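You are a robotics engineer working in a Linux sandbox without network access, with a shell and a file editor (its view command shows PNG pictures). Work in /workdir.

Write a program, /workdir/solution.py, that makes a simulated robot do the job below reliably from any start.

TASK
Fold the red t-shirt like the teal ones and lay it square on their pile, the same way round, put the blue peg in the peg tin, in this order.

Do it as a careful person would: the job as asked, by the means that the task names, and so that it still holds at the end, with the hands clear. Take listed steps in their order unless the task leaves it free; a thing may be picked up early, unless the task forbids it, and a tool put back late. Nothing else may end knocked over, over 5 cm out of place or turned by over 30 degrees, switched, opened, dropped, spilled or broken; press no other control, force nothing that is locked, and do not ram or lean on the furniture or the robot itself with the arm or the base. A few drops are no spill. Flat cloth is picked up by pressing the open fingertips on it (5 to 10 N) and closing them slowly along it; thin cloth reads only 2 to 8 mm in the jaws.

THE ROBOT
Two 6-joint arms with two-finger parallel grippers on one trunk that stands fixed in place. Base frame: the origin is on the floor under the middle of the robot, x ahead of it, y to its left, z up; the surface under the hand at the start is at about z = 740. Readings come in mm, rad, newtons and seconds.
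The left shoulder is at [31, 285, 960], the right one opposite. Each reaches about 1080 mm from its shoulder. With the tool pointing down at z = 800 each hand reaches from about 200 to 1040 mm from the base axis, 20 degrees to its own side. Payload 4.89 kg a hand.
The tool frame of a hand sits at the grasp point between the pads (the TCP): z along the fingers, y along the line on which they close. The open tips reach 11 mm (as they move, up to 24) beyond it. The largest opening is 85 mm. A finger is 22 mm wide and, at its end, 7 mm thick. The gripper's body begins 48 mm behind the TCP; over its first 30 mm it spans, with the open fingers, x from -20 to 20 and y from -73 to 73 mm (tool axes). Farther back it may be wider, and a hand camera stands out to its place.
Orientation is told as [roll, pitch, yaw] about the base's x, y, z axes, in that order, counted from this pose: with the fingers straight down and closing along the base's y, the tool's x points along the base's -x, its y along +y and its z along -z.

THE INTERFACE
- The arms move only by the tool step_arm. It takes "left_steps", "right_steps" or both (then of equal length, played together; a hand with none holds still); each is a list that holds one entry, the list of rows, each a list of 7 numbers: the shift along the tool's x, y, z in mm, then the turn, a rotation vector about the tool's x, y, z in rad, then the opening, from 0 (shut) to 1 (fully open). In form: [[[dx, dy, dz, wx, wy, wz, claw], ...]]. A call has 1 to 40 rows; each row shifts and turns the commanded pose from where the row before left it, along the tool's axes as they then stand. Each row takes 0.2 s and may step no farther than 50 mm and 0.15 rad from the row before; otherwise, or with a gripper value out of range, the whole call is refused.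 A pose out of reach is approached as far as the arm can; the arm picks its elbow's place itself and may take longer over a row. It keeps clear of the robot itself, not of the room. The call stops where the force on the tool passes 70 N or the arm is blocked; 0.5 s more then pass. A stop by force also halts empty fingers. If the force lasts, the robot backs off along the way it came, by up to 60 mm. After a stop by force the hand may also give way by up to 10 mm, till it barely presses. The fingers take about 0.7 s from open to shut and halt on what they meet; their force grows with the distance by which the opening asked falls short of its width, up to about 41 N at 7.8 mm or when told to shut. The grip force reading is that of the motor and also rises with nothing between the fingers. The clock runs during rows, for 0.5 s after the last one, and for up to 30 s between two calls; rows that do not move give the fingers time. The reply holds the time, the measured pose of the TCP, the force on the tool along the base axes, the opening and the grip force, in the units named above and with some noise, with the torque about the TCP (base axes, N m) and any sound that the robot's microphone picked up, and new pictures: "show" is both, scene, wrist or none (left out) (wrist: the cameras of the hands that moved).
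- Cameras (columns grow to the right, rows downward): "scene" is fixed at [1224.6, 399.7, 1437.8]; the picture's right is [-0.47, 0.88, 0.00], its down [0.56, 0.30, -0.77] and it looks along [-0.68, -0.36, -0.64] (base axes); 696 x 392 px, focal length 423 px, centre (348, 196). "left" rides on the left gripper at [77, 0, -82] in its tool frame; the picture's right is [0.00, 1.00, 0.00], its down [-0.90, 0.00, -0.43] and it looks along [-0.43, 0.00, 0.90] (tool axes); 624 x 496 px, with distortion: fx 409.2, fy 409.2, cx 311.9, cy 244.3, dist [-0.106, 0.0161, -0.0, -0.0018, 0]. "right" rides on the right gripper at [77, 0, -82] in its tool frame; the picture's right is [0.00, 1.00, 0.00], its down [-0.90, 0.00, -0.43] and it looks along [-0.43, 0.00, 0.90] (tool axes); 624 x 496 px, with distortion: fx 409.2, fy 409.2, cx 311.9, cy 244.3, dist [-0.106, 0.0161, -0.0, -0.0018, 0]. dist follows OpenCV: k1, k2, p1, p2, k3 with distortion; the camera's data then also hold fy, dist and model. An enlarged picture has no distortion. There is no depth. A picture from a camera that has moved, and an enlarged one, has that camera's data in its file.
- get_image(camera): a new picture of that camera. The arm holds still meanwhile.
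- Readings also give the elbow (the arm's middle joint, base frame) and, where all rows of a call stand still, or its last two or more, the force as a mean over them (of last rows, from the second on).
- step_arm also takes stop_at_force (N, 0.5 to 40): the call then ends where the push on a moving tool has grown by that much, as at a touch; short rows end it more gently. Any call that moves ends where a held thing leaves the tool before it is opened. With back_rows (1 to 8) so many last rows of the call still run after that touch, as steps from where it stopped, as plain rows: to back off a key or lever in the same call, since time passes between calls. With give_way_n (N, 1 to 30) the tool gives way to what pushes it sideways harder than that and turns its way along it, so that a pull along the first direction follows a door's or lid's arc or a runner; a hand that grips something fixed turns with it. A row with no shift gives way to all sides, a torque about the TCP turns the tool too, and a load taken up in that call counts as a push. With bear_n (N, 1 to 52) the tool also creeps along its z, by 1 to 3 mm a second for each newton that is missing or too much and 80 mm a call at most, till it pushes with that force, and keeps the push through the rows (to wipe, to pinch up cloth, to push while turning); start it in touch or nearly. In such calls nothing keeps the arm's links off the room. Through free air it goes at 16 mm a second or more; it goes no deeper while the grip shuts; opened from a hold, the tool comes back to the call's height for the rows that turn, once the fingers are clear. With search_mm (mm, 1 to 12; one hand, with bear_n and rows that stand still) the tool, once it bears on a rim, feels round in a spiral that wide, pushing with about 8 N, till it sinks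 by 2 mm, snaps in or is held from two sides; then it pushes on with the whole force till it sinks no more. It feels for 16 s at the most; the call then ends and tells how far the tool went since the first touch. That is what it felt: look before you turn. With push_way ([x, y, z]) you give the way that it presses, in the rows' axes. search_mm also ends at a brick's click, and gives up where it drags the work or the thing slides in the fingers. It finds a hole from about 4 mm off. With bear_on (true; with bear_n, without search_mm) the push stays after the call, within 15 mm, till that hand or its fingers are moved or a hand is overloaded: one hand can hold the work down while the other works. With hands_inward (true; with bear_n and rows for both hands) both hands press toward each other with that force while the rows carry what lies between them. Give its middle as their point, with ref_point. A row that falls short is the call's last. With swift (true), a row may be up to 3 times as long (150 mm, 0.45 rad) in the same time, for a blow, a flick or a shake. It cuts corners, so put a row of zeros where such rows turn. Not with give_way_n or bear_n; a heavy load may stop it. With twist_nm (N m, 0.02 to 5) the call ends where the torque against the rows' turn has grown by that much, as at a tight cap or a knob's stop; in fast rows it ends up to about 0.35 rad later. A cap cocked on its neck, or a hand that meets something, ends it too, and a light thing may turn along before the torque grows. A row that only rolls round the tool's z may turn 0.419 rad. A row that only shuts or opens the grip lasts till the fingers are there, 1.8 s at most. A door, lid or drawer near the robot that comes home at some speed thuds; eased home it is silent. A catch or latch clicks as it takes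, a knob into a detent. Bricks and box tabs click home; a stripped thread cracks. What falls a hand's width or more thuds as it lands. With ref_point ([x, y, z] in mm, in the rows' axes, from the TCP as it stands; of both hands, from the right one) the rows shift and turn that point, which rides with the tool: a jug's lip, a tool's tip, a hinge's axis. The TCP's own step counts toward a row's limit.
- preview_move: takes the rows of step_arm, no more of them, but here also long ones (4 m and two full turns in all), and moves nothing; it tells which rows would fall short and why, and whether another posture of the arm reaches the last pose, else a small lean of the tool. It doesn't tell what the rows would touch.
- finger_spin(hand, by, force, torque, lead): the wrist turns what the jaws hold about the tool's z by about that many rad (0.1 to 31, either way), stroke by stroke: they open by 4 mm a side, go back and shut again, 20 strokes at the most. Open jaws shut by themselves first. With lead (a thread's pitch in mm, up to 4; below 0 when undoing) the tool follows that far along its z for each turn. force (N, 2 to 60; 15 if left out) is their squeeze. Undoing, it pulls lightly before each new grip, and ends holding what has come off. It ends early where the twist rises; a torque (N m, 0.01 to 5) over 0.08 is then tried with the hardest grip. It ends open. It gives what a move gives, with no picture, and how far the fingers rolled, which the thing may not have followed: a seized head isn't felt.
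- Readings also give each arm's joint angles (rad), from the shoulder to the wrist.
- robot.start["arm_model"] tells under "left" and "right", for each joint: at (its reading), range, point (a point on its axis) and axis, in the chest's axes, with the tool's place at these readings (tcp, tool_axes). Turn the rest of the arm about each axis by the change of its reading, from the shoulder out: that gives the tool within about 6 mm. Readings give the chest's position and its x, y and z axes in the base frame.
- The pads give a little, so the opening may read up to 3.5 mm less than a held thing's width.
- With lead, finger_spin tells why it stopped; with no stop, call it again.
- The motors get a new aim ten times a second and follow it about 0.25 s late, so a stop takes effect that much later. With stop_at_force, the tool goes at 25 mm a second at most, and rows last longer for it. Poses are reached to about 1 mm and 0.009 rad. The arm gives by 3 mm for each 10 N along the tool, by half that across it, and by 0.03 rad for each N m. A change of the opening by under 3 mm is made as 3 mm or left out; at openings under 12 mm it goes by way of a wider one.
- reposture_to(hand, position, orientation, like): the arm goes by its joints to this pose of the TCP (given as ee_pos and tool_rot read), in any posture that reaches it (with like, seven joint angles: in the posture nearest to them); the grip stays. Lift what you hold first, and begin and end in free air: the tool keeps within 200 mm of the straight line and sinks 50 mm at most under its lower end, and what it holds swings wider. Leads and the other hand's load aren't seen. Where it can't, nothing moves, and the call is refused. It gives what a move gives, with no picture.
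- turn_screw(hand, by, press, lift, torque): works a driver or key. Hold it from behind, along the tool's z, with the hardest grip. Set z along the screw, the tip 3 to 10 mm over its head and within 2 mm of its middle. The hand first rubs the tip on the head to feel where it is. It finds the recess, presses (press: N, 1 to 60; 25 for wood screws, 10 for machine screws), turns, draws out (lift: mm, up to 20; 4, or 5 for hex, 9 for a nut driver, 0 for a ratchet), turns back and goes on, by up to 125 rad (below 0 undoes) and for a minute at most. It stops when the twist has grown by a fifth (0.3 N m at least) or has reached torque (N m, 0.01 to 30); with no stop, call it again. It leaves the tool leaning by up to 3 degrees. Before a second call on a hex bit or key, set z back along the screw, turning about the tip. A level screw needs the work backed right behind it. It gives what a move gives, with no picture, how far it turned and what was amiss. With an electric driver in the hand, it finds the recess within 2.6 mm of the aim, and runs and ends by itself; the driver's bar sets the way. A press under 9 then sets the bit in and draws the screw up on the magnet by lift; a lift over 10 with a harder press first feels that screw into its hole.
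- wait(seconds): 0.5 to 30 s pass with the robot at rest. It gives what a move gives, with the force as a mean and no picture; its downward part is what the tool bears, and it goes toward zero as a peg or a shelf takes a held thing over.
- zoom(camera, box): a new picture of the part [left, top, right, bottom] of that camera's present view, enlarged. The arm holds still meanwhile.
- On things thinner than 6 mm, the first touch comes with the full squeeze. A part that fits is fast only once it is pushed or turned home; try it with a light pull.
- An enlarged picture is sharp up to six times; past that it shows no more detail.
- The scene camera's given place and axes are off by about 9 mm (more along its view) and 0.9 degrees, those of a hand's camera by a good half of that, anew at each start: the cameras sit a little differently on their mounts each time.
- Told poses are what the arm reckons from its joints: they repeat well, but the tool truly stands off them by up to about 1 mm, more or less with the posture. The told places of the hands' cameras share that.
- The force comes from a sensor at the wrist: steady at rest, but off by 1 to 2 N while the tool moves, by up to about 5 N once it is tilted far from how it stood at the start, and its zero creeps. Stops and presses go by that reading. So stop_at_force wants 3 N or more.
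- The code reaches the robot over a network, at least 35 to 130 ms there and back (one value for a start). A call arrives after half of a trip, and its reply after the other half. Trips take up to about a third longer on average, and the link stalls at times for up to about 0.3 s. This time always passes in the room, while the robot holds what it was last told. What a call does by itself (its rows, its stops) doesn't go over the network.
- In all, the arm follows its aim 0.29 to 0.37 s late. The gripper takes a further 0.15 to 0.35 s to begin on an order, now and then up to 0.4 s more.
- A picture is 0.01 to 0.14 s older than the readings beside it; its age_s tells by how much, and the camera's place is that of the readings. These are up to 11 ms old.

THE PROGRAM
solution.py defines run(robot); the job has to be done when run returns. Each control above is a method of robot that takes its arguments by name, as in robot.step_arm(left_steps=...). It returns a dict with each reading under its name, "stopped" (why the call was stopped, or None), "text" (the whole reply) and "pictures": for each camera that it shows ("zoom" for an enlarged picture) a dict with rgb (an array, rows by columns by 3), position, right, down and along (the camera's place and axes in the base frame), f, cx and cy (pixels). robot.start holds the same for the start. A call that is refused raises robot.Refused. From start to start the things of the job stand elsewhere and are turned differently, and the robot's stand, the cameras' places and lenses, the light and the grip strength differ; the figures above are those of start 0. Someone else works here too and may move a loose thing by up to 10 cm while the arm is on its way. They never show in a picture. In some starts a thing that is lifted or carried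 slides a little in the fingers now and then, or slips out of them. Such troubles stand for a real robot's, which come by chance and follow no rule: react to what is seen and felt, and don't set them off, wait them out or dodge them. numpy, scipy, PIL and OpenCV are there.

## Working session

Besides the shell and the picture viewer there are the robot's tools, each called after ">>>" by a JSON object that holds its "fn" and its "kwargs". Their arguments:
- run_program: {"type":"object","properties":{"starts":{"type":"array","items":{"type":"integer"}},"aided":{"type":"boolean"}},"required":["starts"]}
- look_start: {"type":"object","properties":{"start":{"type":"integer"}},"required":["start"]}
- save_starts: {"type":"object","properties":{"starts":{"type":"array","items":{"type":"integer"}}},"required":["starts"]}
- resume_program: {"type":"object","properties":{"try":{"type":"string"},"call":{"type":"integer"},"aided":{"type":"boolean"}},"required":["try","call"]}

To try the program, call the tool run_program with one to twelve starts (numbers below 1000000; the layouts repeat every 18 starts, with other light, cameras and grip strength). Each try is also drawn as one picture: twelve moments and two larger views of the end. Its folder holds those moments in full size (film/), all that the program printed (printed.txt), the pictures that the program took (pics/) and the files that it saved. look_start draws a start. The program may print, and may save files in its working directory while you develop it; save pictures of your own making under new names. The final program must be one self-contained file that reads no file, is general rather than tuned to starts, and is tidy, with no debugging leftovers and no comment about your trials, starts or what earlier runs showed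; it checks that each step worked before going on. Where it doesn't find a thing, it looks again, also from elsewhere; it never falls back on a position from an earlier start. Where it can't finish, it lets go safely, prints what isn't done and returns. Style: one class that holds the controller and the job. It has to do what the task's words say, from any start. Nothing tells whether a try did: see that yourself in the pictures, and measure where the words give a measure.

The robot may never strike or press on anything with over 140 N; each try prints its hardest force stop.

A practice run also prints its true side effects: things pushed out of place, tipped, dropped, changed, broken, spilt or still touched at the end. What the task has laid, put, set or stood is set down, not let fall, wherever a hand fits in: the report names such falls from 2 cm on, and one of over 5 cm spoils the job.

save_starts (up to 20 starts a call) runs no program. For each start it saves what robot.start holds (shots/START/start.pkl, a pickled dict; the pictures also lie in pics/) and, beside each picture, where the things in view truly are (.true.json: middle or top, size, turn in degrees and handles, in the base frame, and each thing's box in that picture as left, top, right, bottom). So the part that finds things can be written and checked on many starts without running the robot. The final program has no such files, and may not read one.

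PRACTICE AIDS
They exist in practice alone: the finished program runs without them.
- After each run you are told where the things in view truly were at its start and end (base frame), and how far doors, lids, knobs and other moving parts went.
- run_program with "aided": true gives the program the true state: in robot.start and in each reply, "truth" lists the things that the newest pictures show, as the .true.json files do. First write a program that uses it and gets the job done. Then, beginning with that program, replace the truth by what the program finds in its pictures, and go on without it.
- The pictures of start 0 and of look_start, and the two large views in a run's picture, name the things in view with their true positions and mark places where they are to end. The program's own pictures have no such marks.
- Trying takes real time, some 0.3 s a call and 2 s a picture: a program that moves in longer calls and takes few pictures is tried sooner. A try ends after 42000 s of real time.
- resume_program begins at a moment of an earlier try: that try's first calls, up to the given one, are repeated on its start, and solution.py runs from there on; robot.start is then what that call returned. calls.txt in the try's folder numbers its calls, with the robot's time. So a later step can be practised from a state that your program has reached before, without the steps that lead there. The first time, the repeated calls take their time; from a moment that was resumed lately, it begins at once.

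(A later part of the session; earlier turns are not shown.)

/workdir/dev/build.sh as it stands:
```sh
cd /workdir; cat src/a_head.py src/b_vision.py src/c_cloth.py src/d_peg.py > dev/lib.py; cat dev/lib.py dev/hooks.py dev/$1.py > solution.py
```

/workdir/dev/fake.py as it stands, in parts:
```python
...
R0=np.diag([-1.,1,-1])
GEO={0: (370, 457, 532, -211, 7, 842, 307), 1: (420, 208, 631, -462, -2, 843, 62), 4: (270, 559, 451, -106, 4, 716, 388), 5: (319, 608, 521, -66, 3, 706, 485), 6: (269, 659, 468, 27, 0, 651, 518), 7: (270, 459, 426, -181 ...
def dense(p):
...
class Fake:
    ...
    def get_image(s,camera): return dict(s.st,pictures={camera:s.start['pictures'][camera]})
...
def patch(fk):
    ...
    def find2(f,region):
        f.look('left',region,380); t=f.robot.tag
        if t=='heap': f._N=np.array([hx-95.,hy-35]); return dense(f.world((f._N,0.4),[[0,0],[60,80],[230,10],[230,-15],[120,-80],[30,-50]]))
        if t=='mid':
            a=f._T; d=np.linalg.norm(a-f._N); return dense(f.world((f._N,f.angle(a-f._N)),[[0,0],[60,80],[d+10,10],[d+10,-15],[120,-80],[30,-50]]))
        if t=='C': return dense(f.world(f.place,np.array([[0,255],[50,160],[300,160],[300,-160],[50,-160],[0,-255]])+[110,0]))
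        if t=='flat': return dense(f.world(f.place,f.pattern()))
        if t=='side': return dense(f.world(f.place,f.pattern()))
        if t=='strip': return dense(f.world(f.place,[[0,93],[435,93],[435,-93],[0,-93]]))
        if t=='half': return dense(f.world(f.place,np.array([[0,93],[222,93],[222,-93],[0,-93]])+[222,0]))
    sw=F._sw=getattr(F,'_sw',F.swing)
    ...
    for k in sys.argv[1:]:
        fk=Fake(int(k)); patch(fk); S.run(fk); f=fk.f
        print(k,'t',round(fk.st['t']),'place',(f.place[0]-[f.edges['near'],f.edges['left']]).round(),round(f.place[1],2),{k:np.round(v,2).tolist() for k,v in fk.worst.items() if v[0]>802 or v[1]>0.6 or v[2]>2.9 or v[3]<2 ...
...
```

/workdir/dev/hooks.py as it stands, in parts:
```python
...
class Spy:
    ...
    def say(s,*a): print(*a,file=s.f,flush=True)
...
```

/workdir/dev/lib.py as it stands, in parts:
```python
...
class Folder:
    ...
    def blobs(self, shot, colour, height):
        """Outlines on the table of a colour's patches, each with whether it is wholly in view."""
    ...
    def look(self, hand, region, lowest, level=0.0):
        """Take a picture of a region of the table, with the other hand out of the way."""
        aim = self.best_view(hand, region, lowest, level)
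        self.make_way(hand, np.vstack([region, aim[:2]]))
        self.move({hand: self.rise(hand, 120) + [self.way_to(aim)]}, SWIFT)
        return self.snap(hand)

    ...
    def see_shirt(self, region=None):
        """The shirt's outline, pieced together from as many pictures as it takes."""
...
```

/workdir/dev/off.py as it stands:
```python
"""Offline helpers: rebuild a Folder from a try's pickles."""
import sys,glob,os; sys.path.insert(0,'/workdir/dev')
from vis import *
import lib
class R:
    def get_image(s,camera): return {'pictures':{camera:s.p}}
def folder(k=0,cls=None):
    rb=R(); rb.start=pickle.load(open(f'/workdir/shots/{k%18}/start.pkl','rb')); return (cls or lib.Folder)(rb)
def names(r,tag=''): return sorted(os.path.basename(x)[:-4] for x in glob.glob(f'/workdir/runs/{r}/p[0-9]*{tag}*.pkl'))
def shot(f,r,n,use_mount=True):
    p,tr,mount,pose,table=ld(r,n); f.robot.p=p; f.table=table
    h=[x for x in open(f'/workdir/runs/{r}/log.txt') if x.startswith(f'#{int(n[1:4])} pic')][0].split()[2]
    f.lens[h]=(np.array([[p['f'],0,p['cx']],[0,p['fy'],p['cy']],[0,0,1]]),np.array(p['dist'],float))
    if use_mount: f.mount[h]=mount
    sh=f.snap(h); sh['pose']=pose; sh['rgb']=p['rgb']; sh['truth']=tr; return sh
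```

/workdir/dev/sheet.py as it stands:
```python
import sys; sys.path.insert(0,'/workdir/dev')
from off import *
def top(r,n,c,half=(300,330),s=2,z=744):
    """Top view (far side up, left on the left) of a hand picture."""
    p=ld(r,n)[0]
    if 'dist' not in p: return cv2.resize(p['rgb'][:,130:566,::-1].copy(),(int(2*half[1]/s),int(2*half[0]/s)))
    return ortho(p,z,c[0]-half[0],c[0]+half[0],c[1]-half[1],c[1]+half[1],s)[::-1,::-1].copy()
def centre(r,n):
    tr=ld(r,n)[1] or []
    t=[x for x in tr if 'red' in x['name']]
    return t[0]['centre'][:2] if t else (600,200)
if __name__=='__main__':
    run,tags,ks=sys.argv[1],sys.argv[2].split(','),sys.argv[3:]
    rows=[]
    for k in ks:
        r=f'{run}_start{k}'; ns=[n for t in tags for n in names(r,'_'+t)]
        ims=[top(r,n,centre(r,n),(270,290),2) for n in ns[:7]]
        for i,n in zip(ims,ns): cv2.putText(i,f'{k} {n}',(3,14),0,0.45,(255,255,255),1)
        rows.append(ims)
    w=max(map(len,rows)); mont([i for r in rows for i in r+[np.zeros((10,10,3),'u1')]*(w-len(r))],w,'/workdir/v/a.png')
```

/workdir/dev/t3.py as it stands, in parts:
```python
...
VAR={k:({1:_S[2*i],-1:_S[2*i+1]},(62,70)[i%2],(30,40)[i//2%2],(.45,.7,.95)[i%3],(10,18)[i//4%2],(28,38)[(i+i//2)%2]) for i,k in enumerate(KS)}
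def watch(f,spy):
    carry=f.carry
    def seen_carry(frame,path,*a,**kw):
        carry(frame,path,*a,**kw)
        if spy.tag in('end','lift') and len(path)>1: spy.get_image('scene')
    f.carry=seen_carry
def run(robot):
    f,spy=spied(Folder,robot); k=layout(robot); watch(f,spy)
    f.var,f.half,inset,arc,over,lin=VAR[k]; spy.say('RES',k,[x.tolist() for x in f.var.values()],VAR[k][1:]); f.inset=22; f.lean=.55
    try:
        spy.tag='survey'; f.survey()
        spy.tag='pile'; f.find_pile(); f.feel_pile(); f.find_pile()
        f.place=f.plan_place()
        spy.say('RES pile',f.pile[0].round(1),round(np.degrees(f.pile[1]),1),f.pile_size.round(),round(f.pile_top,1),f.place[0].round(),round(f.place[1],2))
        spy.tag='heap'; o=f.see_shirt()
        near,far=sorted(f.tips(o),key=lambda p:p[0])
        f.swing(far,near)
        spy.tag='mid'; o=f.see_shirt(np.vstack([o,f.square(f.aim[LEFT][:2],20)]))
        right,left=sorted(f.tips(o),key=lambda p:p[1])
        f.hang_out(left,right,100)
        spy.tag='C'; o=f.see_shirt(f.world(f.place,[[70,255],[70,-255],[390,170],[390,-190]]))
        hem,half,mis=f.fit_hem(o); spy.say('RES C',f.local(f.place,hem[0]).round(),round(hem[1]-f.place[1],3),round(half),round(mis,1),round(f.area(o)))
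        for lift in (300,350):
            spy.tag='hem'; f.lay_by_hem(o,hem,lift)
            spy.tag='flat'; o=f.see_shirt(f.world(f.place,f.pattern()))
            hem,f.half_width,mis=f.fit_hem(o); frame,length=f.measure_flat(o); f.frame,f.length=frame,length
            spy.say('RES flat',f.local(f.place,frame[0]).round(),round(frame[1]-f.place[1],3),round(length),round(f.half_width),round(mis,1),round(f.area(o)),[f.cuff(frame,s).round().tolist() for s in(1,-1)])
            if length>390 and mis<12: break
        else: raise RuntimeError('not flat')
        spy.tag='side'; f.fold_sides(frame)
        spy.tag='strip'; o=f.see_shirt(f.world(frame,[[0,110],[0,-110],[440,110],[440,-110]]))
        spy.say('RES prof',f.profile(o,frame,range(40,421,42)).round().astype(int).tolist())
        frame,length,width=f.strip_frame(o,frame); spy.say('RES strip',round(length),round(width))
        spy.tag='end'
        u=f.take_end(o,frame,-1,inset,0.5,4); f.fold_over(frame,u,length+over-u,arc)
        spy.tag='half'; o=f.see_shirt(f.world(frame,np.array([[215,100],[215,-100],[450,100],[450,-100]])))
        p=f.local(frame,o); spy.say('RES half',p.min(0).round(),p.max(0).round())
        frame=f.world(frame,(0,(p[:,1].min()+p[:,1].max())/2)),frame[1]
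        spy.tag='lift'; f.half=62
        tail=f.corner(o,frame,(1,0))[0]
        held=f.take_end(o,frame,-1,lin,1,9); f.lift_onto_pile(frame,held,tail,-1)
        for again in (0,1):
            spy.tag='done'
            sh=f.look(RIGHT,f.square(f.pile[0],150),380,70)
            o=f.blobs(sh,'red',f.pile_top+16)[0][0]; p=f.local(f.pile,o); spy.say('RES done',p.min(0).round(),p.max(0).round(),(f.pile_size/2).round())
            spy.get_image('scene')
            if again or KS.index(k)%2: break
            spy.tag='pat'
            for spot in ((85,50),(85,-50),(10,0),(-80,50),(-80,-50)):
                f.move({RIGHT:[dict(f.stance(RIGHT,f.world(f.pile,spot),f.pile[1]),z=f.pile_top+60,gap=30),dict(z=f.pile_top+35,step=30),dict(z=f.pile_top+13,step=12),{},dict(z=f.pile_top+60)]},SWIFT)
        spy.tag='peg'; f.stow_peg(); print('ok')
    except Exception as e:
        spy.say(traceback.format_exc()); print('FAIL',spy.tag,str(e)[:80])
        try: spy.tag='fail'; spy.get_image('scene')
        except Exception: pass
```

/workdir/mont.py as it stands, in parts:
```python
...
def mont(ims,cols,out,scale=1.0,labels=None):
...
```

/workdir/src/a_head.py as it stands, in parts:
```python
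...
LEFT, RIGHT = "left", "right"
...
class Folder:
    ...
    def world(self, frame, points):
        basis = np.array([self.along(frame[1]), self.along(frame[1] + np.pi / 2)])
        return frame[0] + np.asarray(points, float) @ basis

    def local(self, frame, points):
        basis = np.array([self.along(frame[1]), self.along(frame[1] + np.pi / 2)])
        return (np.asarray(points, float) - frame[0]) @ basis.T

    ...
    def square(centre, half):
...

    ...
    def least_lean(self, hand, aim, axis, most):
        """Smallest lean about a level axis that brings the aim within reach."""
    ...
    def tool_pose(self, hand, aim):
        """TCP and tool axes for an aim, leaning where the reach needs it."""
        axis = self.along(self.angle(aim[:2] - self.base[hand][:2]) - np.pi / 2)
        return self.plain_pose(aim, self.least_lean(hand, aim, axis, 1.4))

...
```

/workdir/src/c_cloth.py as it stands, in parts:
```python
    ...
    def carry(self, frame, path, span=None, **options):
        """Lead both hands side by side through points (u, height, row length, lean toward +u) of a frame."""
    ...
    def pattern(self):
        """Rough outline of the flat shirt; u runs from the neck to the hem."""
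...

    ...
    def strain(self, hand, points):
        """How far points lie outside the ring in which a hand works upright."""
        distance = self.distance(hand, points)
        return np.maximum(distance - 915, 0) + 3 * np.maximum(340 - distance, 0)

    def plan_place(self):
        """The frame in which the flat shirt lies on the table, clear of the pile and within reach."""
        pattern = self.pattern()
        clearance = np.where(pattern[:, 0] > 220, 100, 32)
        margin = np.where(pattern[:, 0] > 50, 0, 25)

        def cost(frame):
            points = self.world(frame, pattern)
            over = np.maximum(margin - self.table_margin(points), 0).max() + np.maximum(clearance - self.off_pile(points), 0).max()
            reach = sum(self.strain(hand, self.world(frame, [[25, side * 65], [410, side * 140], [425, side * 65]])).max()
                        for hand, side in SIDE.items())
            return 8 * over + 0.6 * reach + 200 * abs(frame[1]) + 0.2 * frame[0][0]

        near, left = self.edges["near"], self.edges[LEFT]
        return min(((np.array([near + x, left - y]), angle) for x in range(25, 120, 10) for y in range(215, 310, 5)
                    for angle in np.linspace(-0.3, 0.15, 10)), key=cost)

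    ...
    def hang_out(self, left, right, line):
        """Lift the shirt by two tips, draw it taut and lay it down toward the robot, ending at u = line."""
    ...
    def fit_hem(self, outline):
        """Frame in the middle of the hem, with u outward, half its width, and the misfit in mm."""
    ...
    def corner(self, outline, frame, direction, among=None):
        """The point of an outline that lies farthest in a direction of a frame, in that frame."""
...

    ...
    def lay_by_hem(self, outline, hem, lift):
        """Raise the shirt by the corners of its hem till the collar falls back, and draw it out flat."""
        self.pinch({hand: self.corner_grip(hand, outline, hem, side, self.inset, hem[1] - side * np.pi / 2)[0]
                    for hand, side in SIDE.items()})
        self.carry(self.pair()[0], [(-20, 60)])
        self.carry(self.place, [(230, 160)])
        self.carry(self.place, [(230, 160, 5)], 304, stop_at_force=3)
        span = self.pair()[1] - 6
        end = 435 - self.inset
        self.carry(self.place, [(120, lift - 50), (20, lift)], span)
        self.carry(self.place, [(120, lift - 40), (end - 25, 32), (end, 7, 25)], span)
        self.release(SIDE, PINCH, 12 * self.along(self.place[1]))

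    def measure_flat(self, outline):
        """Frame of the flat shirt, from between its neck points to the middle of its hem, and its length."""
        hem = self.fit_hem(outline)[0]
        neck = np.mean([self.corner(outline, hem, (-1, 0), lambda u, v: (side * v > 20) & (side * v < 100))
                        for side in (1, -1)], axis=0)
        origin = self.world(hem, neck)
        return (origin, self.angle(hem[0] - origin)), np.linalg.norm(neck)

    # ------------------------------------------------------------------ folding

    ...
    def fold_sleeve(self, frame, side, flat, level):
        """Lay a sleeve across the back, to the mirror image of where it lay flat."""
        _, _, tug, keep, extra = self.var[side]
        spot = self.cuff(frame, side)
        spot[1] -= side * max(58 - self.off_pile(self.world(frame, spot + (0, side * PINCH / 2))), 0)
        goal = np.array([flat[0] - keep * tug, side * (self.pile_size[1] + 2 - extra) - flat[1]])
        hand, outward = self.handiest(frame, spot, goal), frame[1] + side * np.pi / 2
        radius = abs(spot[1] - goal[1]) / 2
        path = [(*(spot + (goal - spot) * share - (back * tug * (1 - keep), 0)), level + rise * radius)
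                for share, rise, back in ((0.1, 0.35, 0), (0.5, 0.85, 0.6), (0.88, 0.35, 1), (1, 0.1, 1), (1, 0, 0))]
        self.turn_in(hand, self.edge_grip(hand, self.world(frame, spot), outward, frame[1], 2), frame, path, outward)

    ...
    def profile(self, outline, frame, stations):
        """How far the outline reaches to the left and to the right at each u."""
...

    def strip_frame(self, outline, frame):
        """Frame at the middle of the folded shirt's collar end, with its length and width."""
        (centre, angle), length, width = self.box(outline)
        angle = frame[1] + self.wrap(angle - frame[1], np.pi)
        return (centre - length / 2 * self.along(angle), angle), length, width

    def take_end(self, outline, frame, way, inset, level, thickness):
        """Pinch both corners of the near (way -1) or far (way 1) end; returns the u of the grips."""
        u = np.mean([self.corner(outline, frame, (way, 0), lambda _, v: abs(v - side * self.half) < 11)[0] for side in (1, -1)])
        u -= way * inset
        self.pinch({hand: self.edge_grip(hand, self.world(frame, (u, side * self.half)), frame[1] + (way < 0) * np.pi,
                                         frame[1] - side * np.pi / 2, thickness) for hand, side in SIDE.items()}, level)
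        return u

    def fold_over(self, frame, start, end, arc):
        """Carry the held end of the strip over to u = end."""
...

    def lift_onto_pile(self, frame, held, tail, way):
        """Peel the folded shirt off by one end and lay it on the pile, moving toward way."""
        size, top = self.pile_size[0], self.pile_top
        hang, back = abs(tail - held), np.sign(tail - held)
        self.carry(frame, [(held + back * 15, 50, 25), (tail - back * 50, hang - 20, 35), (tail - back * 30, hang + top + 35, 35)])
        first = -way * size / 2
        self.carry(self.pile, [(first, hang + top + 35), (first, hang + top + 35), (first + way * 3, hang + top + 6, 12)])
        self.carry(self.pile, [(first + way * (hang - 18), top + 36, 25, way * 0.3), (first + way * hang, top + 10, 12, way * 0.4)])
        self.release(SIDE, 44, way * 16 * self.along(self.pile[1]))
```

```bash
cd /workdir; python3 - <<'E'
p='src/a_head.py'; s=open(p).read()
s=s.replace("self.least_lean(hand, aim, axis, 1.4))","self.least_lean(hand, aim, axis, min(0.85 + aim[2] / 400, 1.4)))")
open(p,'w').write(s)
p='src/c_cloth.py'; s=open(p).read()
s=s.replace("return np.maximum(distance - 915, 0) + 3 * np.maximum(340 - distance, 0)","return np.maximum(distance - 915, 0) + 5 * np.maximum(distance - 1010, 0) + 3 * np.maximum(340 - distance, 0)")
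s=s.replace("clearance = np.where(pattern[:, 0] > 220, 100, 32)","clearance = np.interp(pattern[:, 0], [200, 365], [32, 100])")
s=s.replace("[[25, side * 65], [410, side * 140], [425, side * 65]]","[[40, side * 65], [415, side * 140], [425, side * 62]]")
s=s.replace("self.carry(self.place, [(120, lift - 50), (20, lift)], span)","self.carry(self.place, [(self.line + 20, lift - 50), (self.line - 80, lift)], span)")
s=s.replace("[(120, lift - 40), (end - 25, 32), (end, 7, 25)]","[(self.line + 20, lift - 40), (end - 25 - self.drag, 32), (end, 7, 25)]")
old=s[s.index('    def measure_flat'):s.index('    # ------------------------------------------------------------------ folding')]
new='''    def measure_flat(self, outline):
        """Frame of the flat shirt, from between its neck points toward its hem, and its length."""
        hem = self.fit_hem(outline)[0]
        length = -self.local(hem, outline)[:, 0].min()
        return (self.world(hem, (-length, 0)), hem[1]), length

'''
s=s.replace(old,new)
s=s.replace("side * (self.pile_size[1] + 2 - extra) - flat[1]])","side * (self.pile_size[1] + 2 - extra - (abs(flat[1]) + 222) / 2)])")
old=s[s.index('    def strip_frame'):s.index('    def take_end')]
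new='''    def strip_frame(self, outline, frame):
        """Frame at the middle of the folded shirt's collar end, with its length and width."""
        stations = np.arange(50, 400, 20)
        left, right = self.profile(outline, frame, stations)
        slope, offset = np.polyfit(stations, (left - right) / 2, 1)
        frame = self.world(frame, (0, offset)), frame[1] + slope
        u = self.local(frame, outline)[:, 0]
        return (self.world(frame, (u.min(), 0)), frame[1]), np.ptp(u), left.max() + right.max()

'''
s=s.replace(old,new)
s=s.replace("first = -way * size / 2\n","first = -way * (size / 2 - 10)\n")
open(p,'w').write(s)
s=open('dev/t3.py').read()
a=s.index("def watch")
head='''KS=[2,3,11,7,15,17,1,6,8,13,16,12]
# line, drag, lift, twice | half, inset, arc, short | carry, half, inset
VAR={2:(100,0,300,0, 58,24,.5,8, 'c',66,42), 3:(70,25,300,0, 66,24,.9,20, 'f',55,24), 11:(70,0,320,0, 58,34,.9,20, 'f',68,36),
 7:(70,25,320,0, 66,34,.5,8, 'c',60,50), 15:(100,25,320,1, 58,24,.9,20, 'f',68,24), 17:(70,25,280,0, 66,24,.5,20, 'f',55,36),
 1:(70,0,300,0, 58,34,.5,8, 'f',62,30), 6:(50,25,300,0, 66,34,.9,8, 'c',66,42), 8:(70,25,300,1, 62,28,.7,14, 'f',68,24),
 13:(50,40,320,0, 62,28,.7,14, 'c',70,46), 16:(50,40,300,0, 58,24,.7,14, 'f',62,36), 12:(100,0,280,0, 66,28,.7,26, 'f',72,30)}
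'''
s=head+s[a:]
s=s.replace("f.var,f.half,inset,arc,over,lin=VAR[k]; spy.say('RES',k,[x.tolist() for x in f.var.values()],VAR[k][1:]); f.inset=22; f.lean=.55",
"f.line,f.drag,lift0,twice,f.half,inset,arc,short,how,half2,lin=VAR[k]; spy.say('RES',k,VAR[k]); f.inset=22; f.lean=.55; f.var={s:(4,56,0,1,10) for s in(1,-1)}")
s=s.replace("f.hang_out(left,right,100)","f.hang_out(left,right,f.line)").replace("[[70,255],[70,-255],[390,170],[390,-190]]))","np.array([[70,255],[70,-255],[390,170],[390,-190]])+[f.line-100,0]))")
s=s.replace("for lift in (300,350):","for lift in (lift0,340):").replace("if length>390 and mis<12: break","if length>405 and mis<12 and (not twice or lift==340): break")
a=s.index("        u=f.take_end(o,frame,-1,inset"); b=s.index("        spy.tag='peg'")
s=s[:a]+'''        u=f.take_end(o,frame,1,inset,0.5,5); f.fold_over(frame,u,short+inset,arc)
        spy.tag='half'; o=f.see_shirt(f.world(frame,np.array([[0,100],[0,-100],[230,100],[230,-100]])))
        p=f.local(frame,o); spy.say('RES half',p.min(0).round(),p.max(0).round())
        spy.tag='lift'; f.half=half2; way=1 if how=='f' else -1
        tail=f.corner(o,frame,(-way,0))[0]
        held=f.take_end(o,frame,way,lin,1,9); f.lift_onto_pile(frame,held,tail,-way)
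        spy.tag='done'
        sh=f.look(RIGHT,f.square(f.pile[0],150),380,70)
        o=f.blobs(sh,'red',f.pile_top+16)[0][0]; p=f.local(f.pile,o); spy.say('RES done',p.min(0).round(),p.max(0).round())
        spy.get_image('scene')
'''+s[b:]
open('dev/t4.py','w').write(s)
s=open('dev/fake.py').read()
s=s.replace("+[222,0]))","))").replace("17: (420","2: (370,608,562,-36,-5,810,512), 3: (420,608,613,-49,-6,844,446), 14: (370,458,544,-183,-3,766,305), 15: (320,608,556,-16,-14,813,454), 17: (420")
s=s.replace("fk=Fake(int(k)); patch(fk);","fk=Fake(int(k)); patch(fk); S.layout=lambda r:r.k;").replace("+[110,0]","+[f.line+10,0]")
open('dev/fake.py','w').write(s)
E
sh dev/build.sh t4; python3 dev/fake.py 2 3 11 7 15 17 1 6 8 13 16 12
```

```text
ok
2 t 124 place [  35 -240] -0.15 {('end', 'r'): [800.0, 0.66, 1.6, 526.32]}
ok
3 t 125 place [  45 -220] -0.3 {}
ok
11 t 126 place [  95 -215] -0.25 {('mid', 'l'): [799.99, 0.62, 2.19, 590.14], ('end', 'r'): [799.98, 0.67, 1.69, 519.01]}
ok
7 t 123 place [  55 -255] 0.0 {}
ok
15 t 144 place [  35 -245] -0.15 {}
ok
17 t 125 place [  25 -290] 0.0 {('end', 'r'): [799.99, 0.68, 1.82, 513.53]}
ok
1 t 135 place [  25 -255] 0.0 {('heap', 'l'): [799.98, 0.69, 1.67, 778.49], ('lift', 'l'): [799.98, 0.89, 1.19, 633.06]}
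ok
6 t 124 place [  75 -230] -0.25 {}
ok
8 t 143 place [  55 -235] -0.15 {}
ok
13 t 123 place [  55 -260] 0.0 {}
ok
16 t 126 place [  25 -225] -0.15 {('end', 'r'): [800.0, 0.64, 1.6, 526.27]}
ok
12 t 124 place [  75 -280] -0.1 {}
```

>>> {"fn": "run_program", "kwargs": {"starts": [38,39,47,43,51,53,37,42,44,49,52,48], "aided": true}}

```text
start 38: the program ran to its end; ended at 145 s after 90 calls; force stops 0; side effects: child tee is still touched; picture: runs/012_start38/film.png
truly, at the start (base frame, mm): red t-shirt middle [810.0, 512.0, 778.0], its own corners (two of the hem, then the upper outer ends) [[809.0, 439.0, 741.0], [796.0, 512.0, 741.0], [904.0, 565.0, 741.0], [725.0, 464.0, 741.0]], the middle of its top edge [820.0, 592.0, 747.0], 18% lying open; blue peg middle [429.0, -199.0, 758.0], turned -175.0 degrees; linen tin top [543.0, -253.0, 754.0], turned -18.0 degrees; folded teal t-shirt middle [562.0, -36.0, 781.0], turned -95.0 degrees; folded teal t-shirt middle [560.0, -49.0, 760.0], turned -97.0 degrees; linen board middle [554.0, -106.0, 745.0], turned -96.0 degrees; peg tin middle [543.0, -253.0, 764.0], turned -18.0 degrees
truly, at the end (base frame, mm): red t-shirt middle [489.0, 339.0, 755.0], its own corners (two of the hem, then the upper outer ends) [[404.0, 389.0, 784.0], [406.0, 333.0, 779.0], [474.0, 387.0, 757.0], [457.0, 293.0, 753.0]], the middle of its top edge [372.0, 361.0, 742.0], 28% lying open; blue peg middle [429.0, -199.0, 758.0], turned -175.0 degrees; linen tin top [543.0, -253.0, 754.0], turned -18.0 degrees; folded teal t-shirt middle [562.0, -36.0, 781.0], turned -95.0 degrees; folded teal t-shirt middle [560.0, -49.0, 760.0], turned -97.0 degrees; linen board middle [554.0, -106.0, 745.0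], turned -96.0 degrees
FAIL end an arm fell short of its aim

start 39: the program ran to its end; ended at 204 s after 128 calls; force stops 0; side effects: none; picture: runs/012_start39/film.png
truly, at the start (base frame, mm): red t-shirt middle [844.0, 446.0, 778.0], its own corners (two of the hem, then the upper outer ends) [[822.0, 377.0, 741.0], [831.0, 450.0, 741.0], [950.0, 468.0, 741.0], [748.0, 426.0, 741.0]], the middle of its top edge [878.0, 519.0, 747.0], 19% lying open; blue peg middle [525.0, -219.0, 758.0], turned 145.0 degrees; linen tin top [667.0, -249.0, 754.0], turned -98.0 degrees; peg tin middle [667.0, -249.0, 764.0], turned -98.0 degrees; folded teal t-shirt middle [614.0, -49.0, 781.0], turned -96.0 degrees; linen board middle [604.0, -118.0, 745.0], turned -98.0 degrees; folded teal t-shirt middle [612.0, -62.0, 760.0], turned -99.0 degrees
truly, at the end (base frame, mm): red t-shirt middle [596.0, -48.0, 805.0], its own corners (two of the hem, then the upper outer ends) [[655.0, 37.0, 799.0], [654.0, -157.0, 776.0], [635.0, -30.0, 805.0], [646.0, -52.0, 798.0]], the middle of its top edge [714.0, -59.0, 793.0], 33% lying open; blue peg middle [669.0, -248.0, 762.0], turned 82.0 degrees; linen tin top [667.0, -249.0, 754.0], turned -98.0 degrees; peg tin middle [667.0, -249.0, 764.0], turned -98.0 degrees; linen board middle [604.0, -118.0, 745.0], turned -98.0 degrees; folded teal t-shirt middle [614.0, -49.0, 781.0], turned -96.0 degrees; folded teal t-shirt middle [612.0, -62.0, 760.0], turned -99.0 degrees
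ok

start 47: the program ran to its end; ended at 196 s after 126 calls; force stops 0; side effects: none; picture: runs/012_start47/film.png
truly, at the start (base frame, mm): red t-shirt middle [905.0, 405.0, 778.0], its own corners (two of the hem, then the upper outer ends) [[908.0, 331.0, 741.0], [892.0, 404.0, 741.0], [998.0, 461.0, 741.0], [822.0, 353.0, 741.0]], the middle of its top edge [913.0, 484.0, 747.0], 19% lying open; blue peg middle [517.0, -337.0, 758.0], turned 76.0 degrees; linen tin top [622.0, -386.0, 752.0], turned 23.0 degrees; folded teal t-shirt middle [617.0, -116.0, 781.0], turned -97.0 degrees; folded teal t-shirt middle [614.0, -130.0, 760.0], turned -100.0 degrees; linen board middle [605.0, -185.0, 745.0], turned -99.0 degrees; peg tin middle [622.0, -387.0, 762.0], turned 23.0 degrees
truly, at the end (base frame, mm): red t-shirt middle [597.0, -115.0, 806.0], its own corners (two of the hem, then the upper outer ends) [[661.0, -61.0, 802.0], [652.0, -211.0, 807.0], [632.0, -75.0, 803.0], [656.0, -155.0, 801.0]], the middle of its top edge [723.0, -134.0, 793.0], 31% lying open; blue peg middle [621.0, -389.0, 759.0], turned 24.0 degrees; linen tin top [622.0, -386.0, 752.0], turned 23.0 degrees; peg tin middle [622.0, -387.0, 762.0], turned 23.0 degrees; linen board middle [605.0, -185.0, 745.0], turned -99.0 degrees; folded teal t-shirt middle [616.0, -116.0, 781.0], turned -97.0 degrees; folded teal t-shirt middle [614.0, -130.0, 760.0], turned -100.0 degrees
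ok

start 43: the program ran to its end; ended at 201 s after 128 calls; force stops 0; side effects: none; picture: runs/012_start43/film.png
truly, at the start (base frame, mm): red t-shirt middle [743.0, 320.0, 778.0], its own corners (two of the hem, then the upper outer ends) [[757.0, 248.0, 741.0], [730.0, 317.0, 741.0], [826.0, 389.0, 741.0], [669.0, 256.0, 741.0]], the middle of its top edge [738.0, 399.0, 747.0], 19% lying open; blue peg middle [372.0, -373.0, 758.0], turned -101.0 degrees; linen tin top [462.0, -441.0, 753.0], turned -103.0 degrees; folded teal t-shirt middle [428.0, -181.0, 781.0], turned -91.0 degrees; folded teal t-shirt middle [427.0, -191.0, 760.0], turned -93.0 degrees; linen board middle [425.0, -251.0, 745.0], turned -92.0 degrees; peg tin middle [462.0, -443.0, 763.0], turned -103.0 degrees
truly, at the end (base frame, mm): red t-shirt middle [406.0, -116.0, 788.0], its own corners (two of the hem, then the upper outer ends) [[526.0, -140.0, 806.0], [527.0, -225.0, 805.0], [423.0, -60.0, 766.0], [325.0, -74.0, 769.0]], the middle of its top edge [361.0, 13.0, 743.0], 37% lying open; blue peg middle [463.0, -447.0, 760.0], turned -105.0 degrees; linen tin top [462.0, -441.0, 753.0], turned -103.0 degrees; peg tin middle [462.0, -443.0, 763.0], turned -103.0 degrees; linen board middle [425.0, -251.0, 745.0], turned -92.0 degrees; folded teal t-shirt middle [428.0, -181.0, 781.0], turned -91.0 degrees; folded teal t-shirt middle [427.0, -191.0, 760.0], turned -93.0 degrees
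ok

start 51: the program ran to its end; ended at 183 s after 109 calls; force stops 0; side effects: child tee is still touched; picture: runs/012_start51/film.png
truly, at the start (base frame, mm): red t-shirt middle [813.0, 454.0, 778.0], its own corners (two of the hem, then the upper outer ends) [[833.0, 383.0, 741.0], [801.0, 450.0, 741.0], [891.0, 529.0, 741.0], [744.0, 384.0, 741.0]], the middle of its top edge [802.0, 533.0, 747.0], 19% lying open; blue peg middle [394.0, -206.0, 758.0], turned -125.0 degrees; linen tin top [533.0, -228.0, 754.0], turned 126.0 degrees; folded teal t-shirt middle [557.0, -16.0, 781.0], turned -104.0 degrees; peg tin middle [533.0, -228.0, 764.0], turned 126.0 degrees; linen board middle [537.0, -83.0, 745.0], turned -106.0 degrees; folded teal t-shirt middle [553.0, -25.0, 760.0], turned -107.0 degrees
truly, at the end (base frame, mm): red t-shirt middle [489.0, 344.0, 758.0], its own corners (two of the hem, then the upper outer ends) [[435.0, 383.0, 767.0], [417.0, 346.0, 801.0], [444.0, 371.0, 760.0], [425.0, 330.0, 753.0]], the middle of its top edge [381.0, 364.0, 742.0], 25% lying open; blue peg middle [394.0, -206.0, 758.0], turned -125.0 degrees; linen tin top [533.0, -228.0, 754.0], turned 126.0 degrees; folded teal t-shirt middle [557.0, -16.0, 781.0], turned -104.0 degrees; folded teal t-shirt middle [553.0, -25.0, 760.0], turned -107.0 degrees; linen board middle [537.0, -83.0, 745.0], turned -106.0 degrees
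FAIL end an arm fell short of its aim

start 53: the program ran to its end; ended at 193 s after 130 calls; force stops 0; side effects: none; picture: runs/012_start53/film.png
truly, at the start (base frame, mm): red t-shirt middle [876.0, 334.0, 778.0], its own corners (two of the hem, then the upper outer ends) [[902.0, 265.0, 741.0], [864.0, 329.0, 741.0], [946.0, 416.0, 741.0], [814.0, 258.0, 741.0]], the middle of its top edge [858.0, 411.0, 747.0], 19% lying open; blue peg middle [585.0, -441.0, 753.0], turned 56.0 degrees; linen tin top [692.0, -372.0, 754.0], turned -155.0 degrees; folded teal t-shirt middle [629.0, -165.0, 781.0], turned -91.0 degrees; peg tin middle [692.0, -372.0, 764.0], turned -155.0 degrees; linen board middle [625.0, -235.0, 745.0], turned -93.0 degrees; folded teal t-shirt middle [627.0, -176.0, 760.0], turned -94.0 degrees
truly, at the end (base frame, mm): red t-shirt middle [602.0, -170.0, 805.0], its own corners (two of the hem, then the upper outer ends) [[659.0, -132.0, 799.0], [647.0, -228.0, 807.0], [635.0, -132.0, 805.0], [664.0, -214.0, 805.0]], the middle of its top edge [732.0, -170.0, 793.0], 29% lying open; blue peg middle [692.0, -374.0, 762.0], turned 24.0 degrees; linen tin top [692.0, -372.0, 754.0], turned -155.0 degrees; peg tin middle [692.0, -372.0, 764.0], turned -155.0 degrees; linen board middle [625.0, -235.0, 745.0], turned -93.0 degrees; folded teal t-shirt middle [629.0, -165.0, 781.0], turned -91.0 degrees; folded teal t-shirt middle [627.0, -176.0, 760.0], turned -94.0 degrees
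ok

start 37: the program ran to its end; ended at 218 s after 135 calls; force stops 0; side effects: none; picture: runs/012_start37/film.png
truly, at the start (base frame, mm): red t-shirt middle [843.0, 62.0, 778.0], its own corners (two of the hem, then the upper outer ends) [[847.0, -11.0, 741.0], [830.0, 62.0, 741.0], [936.0, 119.0, 741.0], [761.0, 10.0, 741.0]], the middle of its top edge [850.0, 142.0, 747.0], 19% lying open; blue peg middle [524.0, -719.0, 748.0], turned -11.0 degrees; linen tin top [645.0, -687.0, 754.0], turned 40.0 degrees; folded teal t-shirt middle [633.0, -461.0, 781.0], turned -92.0 degrees; folded teal t-shirt middle [631.0, -472.0, 760.0], turned -95.0 degrees; linen board middle [627.0, -531.0, 745.0], turned -94.0 degrees; peg tin middle [645.0, -687.0, 764.0], turned 40.0 degrees
truly, at the end (base frame, mm): red t-shirt middle [615.0, -451.0, 806.0], its own corners (two of the hem, then the upper outer ends) [[693.0, -380.0, 798.0], [679.0, -528.0, 798.0], [661.0, -473.0, 795.0], [676.0, -481.0, 807.0]], the middle of its top edge [731.0, -445.0, 797.0], 29% lying open; blue peg middle [644.0, -688.0, 762.0], turned 40.0 degrees; linen tin top [645.0, -687.0, 754.0], turned 40.0 degrees; peg tin middle [645.0, -687.0, 764.0], turned 40.0 degrees; linen board middle [627.0, -531.0, 745.0], turned -94.0 degrees; folded teal t-shirt middle [632.0, -461.0, 781.0], turned -92.0 degrees; folded teal t-shirt middle [631.0, -472.0, 760.0], turned -95.0 degrees
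ok

start 42: the program ran to its end; ended at 144 s after 92 calls; force stops 0; side effects: child tee is still touched; picture: runs/012_start42/film.png
truly, at the start (base frame, mm): red t-shirt middle [651.0, 518.0, 778.0], its own corners (two of the hem, then the upper outer ends) [[669.0, 446.0, 741.0], [639.0, 514.0, 741.0], [731.0, 591.0, 741.0], [580.0, 450.0, 741.0]], the middle of its top edge [642.0, 597.0, 747.0], 18% lying open; blue peg middle [451.0, -310.0, 748.0], turned 177.0 degrees; linen tin top [543.0, -167.0, 754.0], turned -92.0 degrees; folded teal t-shirt middle [470.0, 27.0, 781.0], turned -90.0 degrees; folded teal t-shirt middle [468.0, 18.0, 760.0], turned -93.0 degrees; linen board middle [467.0, -43.0, 745.0], turned -92.0 degrees; peg tin middle [543.0, -167.0, 764.0], turned -92.0 degrees
truly, at the end (base frame, mm): red t-shirt middle [470.0, 388.0, 761.0], its own corners (two of the hem, then the upper outer ends) [[401.0, 435.0, 812.0], [404.0, 356.0, 822.0], [461.0, 438.0, 758.0], [439.0, 333.0, 752.0]], the middle of its top edge [355.0, 416.0, 742.0], 27% lying open; blue peg middle [451.0, -310.0, 748.0], turned 177.0 degrees; linen tin top [543.0, -167.0, 754.0], turned -92.0 degrees; folded teal t-shirt middle [470.0, 27.0, 781.0], turned -90.0 degrees; folded teal t-shirt middle [468.0, 18.0, 760.0], turned -93.0 degrees; linen board middle [467.0, -43.0, 745.0], turned -92.0 degrees
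FAIL end an arm fell short of its aim

start 44: the program ran to its end; ended at 241 s after 142 calls; force stops 0; side effects: none; picture: runs/012_start44/film.png
truly, at the start (base frame, mm): red t-shirt middle [767.0, 304.0, 778.0], its own corners (two of the hem, then the upper outer ends) [[777.0, 231.0, 741.0], [754.0, 302.0, 741.0], [855.0, 367.0, 741.0], [689.0, 245.0, 741.0]], the middle of its top edge [768.0, 384.0, 747.0], 19% lying open; blue peg middle [411.0, -429.0, 757.0], turned 109.0 degrees; linen tin top [548.0, -386.0, 754.0], turned -25.0 degrees; folded teal t-shirt middle [464.0, -168.0, 781.0], turned -85.0 degrees; folded teal t-shirt middle [466.0, -174.0, 760.0], turned -87.0 degrees; linen board middle [468.0, -238.0, 745.0], turned -86.0 degrees; peg tin middle [548.0, -386.0, 764.0], turned -25.0 degrees
truly, at the end (base frame, mm): red t-shirt middle [444.0, -174.0, 804.0], its own corners (two of the hem, then the upper outer ends) [[517.0, -77.0, 798.0], [525.0, -244.0, 802.0], [474.0, -145.0, 796.0], [504.0, -207.0, 806.0]], the middle of its top edge [562.0, -164.0, 794.0], 31% lying open; blue peg middle [550.0, -387.0, 762.0], turned -24.0 degrees; linen tin top [548.0, -386.0, 754.0], turned -25.0 degrees; peg tin middle [548.0, -386.0, 764.0], turned -25.0 degrees; linen board middle [468.0, -238.0, 745.0], turned -86.0 degrees; folded teal t-shirt middle [464.0, -168.0, 781.0], turned -85.0 degrees; folded teal t-shirt middle [466.0, -174.0, 760.0], turned -87.0 degrees
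ok

start 49: the program ran to its end; ended at 194 s after 126 calls; force stops 0; side effects: none; picture: runs/012_start49/film.png
truly, at the start (base frame, mm): red t-shirt middle [757.0, 315.0, 778.0], its own corners (two of the hem, then the upper outer ends) [[786.0, 247.0, 741.0], [745.0, 309.0, 741.0], [823.0, 400.0, 741.0], [698.0, 237.0, 741.0]], the middle of its top edge [735.0, 392.0, 747.0], 19% lying open; blue peg middle [424.0, -362.0, 758.0], turned -18.0 degrees; linen tin top [555.0, -368.0, 754.0], turned -84.0 degrees; peg tin middle [555.0, -368.0, 764.0], turned -84.0 degrees; folded teal t-shirt middle [455.0, -186.0, 781.0], turned -82.0 degrees; linen board middle [462.0, -255.0, 745.0], turned -84.0 degrees; folded teal t-shirt middle [457.0, -189.0, 760.0], turned -85.0 degrees
truly, at the end (base frame, mm): red t-shirt middle [449.0, -186.0, 810.0], its own corners (two of the hem, then the upper outer ends) [[499.0, -178.0, 799.0], [533.0, -201.0, 798.0], [439.0, -160.0, 812.0], [461.0, -242.0, 818.0]], the middle of its top edge [543.0, -167.0, 798.0], 23% lying open; blue peg middle [555.0, -367.0, 762.0], turned -85.0 degrees; linen tin top [555.0, -368.0, 754.0], turned -84.0 degrees; peg tin middle [555.0, -368.0, 764.0], turned -84.0 degrees; linen board middle [462.0, -255.0, 745.0], turned -84.0 degrees; folded teal t-shirt middle [455.0, -186.0, 781.0], turned -82.0 degrees; folded teal t-shirt middle [457.0, -189.0, 760.0], turned -85.0 degrees
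ok

start 52: the program ran to its end; ended at 208 s after 128 calls; force stops 0; side effects: none; picture: runs/012_start52/film.png
truly, at the start (base frame, mm): red t-shirt middle [873.0, 469.0, 778.0], its own corners (two of the hem, then the upper outer ends) [[887.0, 398.0, 741.0], [860.0, 467.0, 741.0], [956.0, 539.0, 741.0], [799.0, 406.0, 741.0]], the middle of its top edge [868.0, 549.0, 747.0], 19% lying open; blue peg middle [525.0, -181.0, 758.0], turned 150.0 degrees; linen tin top [704.0, -253.0, 754.0], turned 63.0 degrees; folded teal t-shirt middle [663.0, -13.0, 781.0], turned -94.0 degrees; folded teal t-shirt middle [661.0, -25.0, 760.0], turned -97.0 degrees; linen board middle [655.0, -82.0, 745.0], turned -95.0 degrees; peg tin middle [704.0, -253.0, 764.0], turned 63.0 degrees
truly, at the end (base frame, mm): red t-shirt middle [652.0, -23.0, 806.0], its own corners (two of the hem, then the upper outer ends) [[732.0, 5.0, 799.0], [710.0, -135.0, 768.0], [698.0, 31.0, 813.0], [654.0, -29.0, 808.0]], the middle of its top edge [759.0, -20.0, 799.0], 27% lying open; blue peg middle [704.0, -252.0, 762.0], turned 63.0 degrees; linen tin top [704.0, -253.0, 754.0], turned 63.0 degrees; peg tin middle [704.0, -253.0, 764.0], turned 63.0 degrees; linen board middle [655.0, -82.0, 745.0], turned -95.0 degrees; folded teal t-shirt middle [662.0, -13.0, 781.0], turned -94.0 degrees; folded teal t-shirt middle [661.0, -25.0, 760.0], turned -97.0 degrees
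ok

start 48: the program ran to its end; ended at 193 s after 128 calls; force stops 0; side effects: none; picture: runs/012_start48/film.png
truly, at the start (base frame, mm): red t-shirt middle [752.0, 435.0, 778.0], its own corners (two of the hem, then the upper outer ends) [[765.0, 362.0, 741.0], [739.0, 432.0, 741.0], [836.0, 503.0, 741.0], [677.0, 372.0, 741.0]], the middle of its top edge [748.0, 514.0, 747.0], 19% lying open; blue peg middle [378.0, -349.0, 758.0], turned 104.0 degrees; linen tin top [534.0, -312.0, 754.0], turned -94.0 degrees; folded teal t-shirt middle [468.0, -115.0, 781.0], turned -92.0 degrees; folded teal t-shirt middle [466.0, -126.0, 760.0], turned -95.0 degrees; linen board middle [462.0, -185.0, 745.0], turned -94.0 degrees; peg tin middle [534.0, -312.0, 764.0], turned -94.0 degrees
truly, at the end (base frame, mm): red t-shirt middle [445.0, -118.0, 806.0], its own corners (two of the hem, then the upper outer ends) [[514.0, -56.0, 801.0], [495.0, -232.0, 791.0], [485.0, -94.0, 798.0], [503.0, -144.0, 802.0]], the middle of its top edge [558.0, -115.0, 794.0], 31% lying open; blue peg middle [534.0, -308.0, 762.0], turned 86.0 degrees; linen tin top [534.0, -312.0, 754.0], turned -94.0 degrees; peg tin middle [534.0, -312.0, 764.0], turned -94.0 degrees; linen board middle [462.0, -185.0, 745.0], turned -94.0 degrees; folded teal t-shirt middle [468.0, -115.0, 781.0], turned -92.0 degrees; folded teal t-shirt middle [466.0, -126.0, 760.0], turned -95.0 degrees
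ok
```

```bash
cd /workdir; for k in 38 39 47 43 51 53 37 42 44 49 52 48; do echo "== $k"; grep RES runs/012_start$k/log.txt | grep -v -e pile -e "RES C" | cut -c5-200 | tr -s ' ' | sed 's/\.0\b//g; s/, /,/g' | tr '\n' ';'; echo; done; for k in 38 51 42; do grep -B1 Traceback runs/012_start$k/log.txt | head -1 | cut -c1-400; done; python3 - <<'E'
import sys; sys.path.insert(0,'/workdir/dev')
from sheet import *
ims=[]; ks=(39,47,43,53,37,44,49,52,48)
for tag,half,z in (('_flat',260,744),('_strip',260,748),('_half',160,755),('_done',160,808)):
  for k in ks:
    r=f'012_start{k}'; n=names(r,tag)
    if not n: ims.append(np.zeros((9,9,3),'u1')); continue
    n=n[0]; i=top(r,n,centre(r,n),(half,half),half*2/225,z)
    cv2.putText(i,f'{k} {n}',(3,14),0,0.45,(255,255,255),1); ims.append(i)
mont(ims,9,'/workdir/v/a.png')
E
```

```text
== 38
2 (100,0,300,0,58,24,0.5,8,'c',66,42);flat [-5. -1.] -0.001 439 161 0.9 146074 [[112,222],[117,-211]];prof [[95,95,95,91,92,90,89,93,94,90],[85,91,93,95,97,100,101,101,101,97]];strip 443 197;
== 39
3 (70,25,300,0,66,24,0.9,20,'f',55,24);flat [-21. 2.] 0.001 448 160 1.1 147154 [[131,217],[122,-216]];prof [[82,91,93,92,91,93,92,94,95,88],[88,90,91,92,96,96,97,96,98,94]];strip 442 192;half [ 5. -104.] [237. 101.];done [-116. -124.] [111. 112.];
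== 47
11 (70,0,320,0,58,34,0.9,20,'f',68,36);flat [-4. 2.] -0.012 438 160 1.2 146236 [[113,217],[115,-219]];prof [[89,90,92,89,90,90,91,93,93,87],[87,89,88,89,87,86,86,85,83,80]];strip 449 183;half [ 3. -100.] [236. 99.];done [-123. -113.] [120. 103.];
== 43
7 (70,25,320,0,66,34,0.5,8,'c',60,50);flat [-5. -2.] 0.021 441 160 1.1 146829 [[112,217],[118,-214]];prof [[84,87,89,88,88,88,87,92,96,93],[89,93,96,98,99,101,101,102,103,98]];strip 443 199;half [ -2. -104.] [224. 104.];done [-130. -96.] [115. 194.];
== 51
15 (100,25,320,1,58,24,0.9,20,'f',68,24);flat [-7. 4.] 0.009 442 160 0.8 148240 [[113,216],[116,-222]];flat [3. 3.] -0.01 436 161 1 138307 [[83,176],[90,-175]];prof [[87,84,83,82,80,77,75,68,63,58],[91,92,91,92,92,93,94,93,93,92]];strip 447 179;
== 53
17 (70,25,280,0,66,24,0.5,20,'f',55,36);flat [-11. 8.] 0.01 439 162 0.7 145816 [[122,222],[121,-214]];prof [[91,91,93,91,94,94,95,94,91,85],[81,83,83,83,83,85,87,84,81,79]];strip 441 183;half [ -6. -98.] [229. 96.];done [-129. -102.] [116. 93.];
== 37
1 (70,0,300,0,58,34,0.5,8,'f',62,30);flat [-28. -4.] 0.003 459 161 0.9 145960 [[131,223],[109,-175]];prof [[86,88,90,90,91,93,93,93,95,93],[72,82,83,85,86,90,89,89,91,93]];strip 441 186;half [ -7. -95.] [222. 103.];done [-120. -98.] [114. 109.];
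== 42
6 (50,25,300,0,66,34,0.9,8,'c',66,42);flat [-11. -12.] 0.023 443 162 0.9 148766 [[118,226],[119,-215]];prof [[84,90,92,91,94,96,97,97,97,95],[85,85,86,87,90,92,91,91,91,92]];strip 444 189;
== 44
8 (70,25,300,1,62,28,0.7,14,'f',68,24);flat [-9. 7.] -0.025 446 163 0.8 150919 [[115,221],[120,-225]];flat [ -6. -20.] 0.015 442 163 1.2 146152 [[91,195],[114,-208]];prof [[107,104,99,95,95,95,95,92,89,88],[84,86,88,90,93,93,94,96,100,98]];strip 445 207;half [ -1. -98.] [233. 99.];done [-126. -106.] [104. 108.];
== 49
13 (50,40,320,0,62,28,0.7,14,'c',70,46);flat [-15. -4.] 0.015 447 161 0.9 145310 [[126,224],[117,-189]];prof [[88,91,93,89,90,91,90,89,87,81],[81,84,85,86,87,88,88,87,82,80]];strip 448 181;half [ 0. -94.] [233. 94.];done [-89. -92.] [104. 97.];
== 52
16 (50,40,300,0,58,24,0.7,14,'f',62,36);flat [ -9. -10.] 0.05 445 161 1.1 146236 [[147,179],[114,-215]];prof [[84,85,83,81,80,80,81,83,83,85],[80,80,81,80,80,81,81,81,80,79]];strip 452 166;half [ -0. -99.] [225. 86.];done [-110. -120.] [110. 84.];
== 48
12 (100,0,280,0,66,28,0.7,26,'f',72,30);flat [-14. 2.] 0.012 449 161 1.1 145826 [[129,219],[124,-216]];prof [[90,93,94,92,92,94,93,95,97,92],[91,93,92,90,93,96,96,94,92,92]];strip 443 193;half [ 3. -99.] [236. 101.];done [-127. -125.] [111. 106.];
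#89 t=145.1 real 2441 n=16 l [409, 414, 807] F [1.1, -1.2, 0.7] w 2.6; r [398, 299, 814] F [0.3, -0.2, 0.8] w 2.9; right hand out of reach, approached as far as the arm can: row 15 (row 15: the arm would meet the other arm; short by 14.0 mm and 0.0 rad)
#108 t=182.6 real 3230 n=19 l [419, 412, 808] F [-0.2, -0.4, 0.2] w 3.2; r [405, 302, 821] F [0.0, -1.1, 0.9] w 3.5; right hand out of reach, approached as far as the arm can: row 18 (row 18: the arm would meet the other arm; short by 16.0 mm and 0.0 rad)
#91 t=144.1 real 2402 n=19 l [414, 470, 831] F [0.3, -0.7, 0.9] w 3.5; r [397, 339, 850] F [1.3, 1.4, 0.4] w 2.8; right hand out of reach, approached as far as the arm can: row 17 (row 17: the arm would meet the other arm; short by 23.0 mm and 0.0 rad)
```

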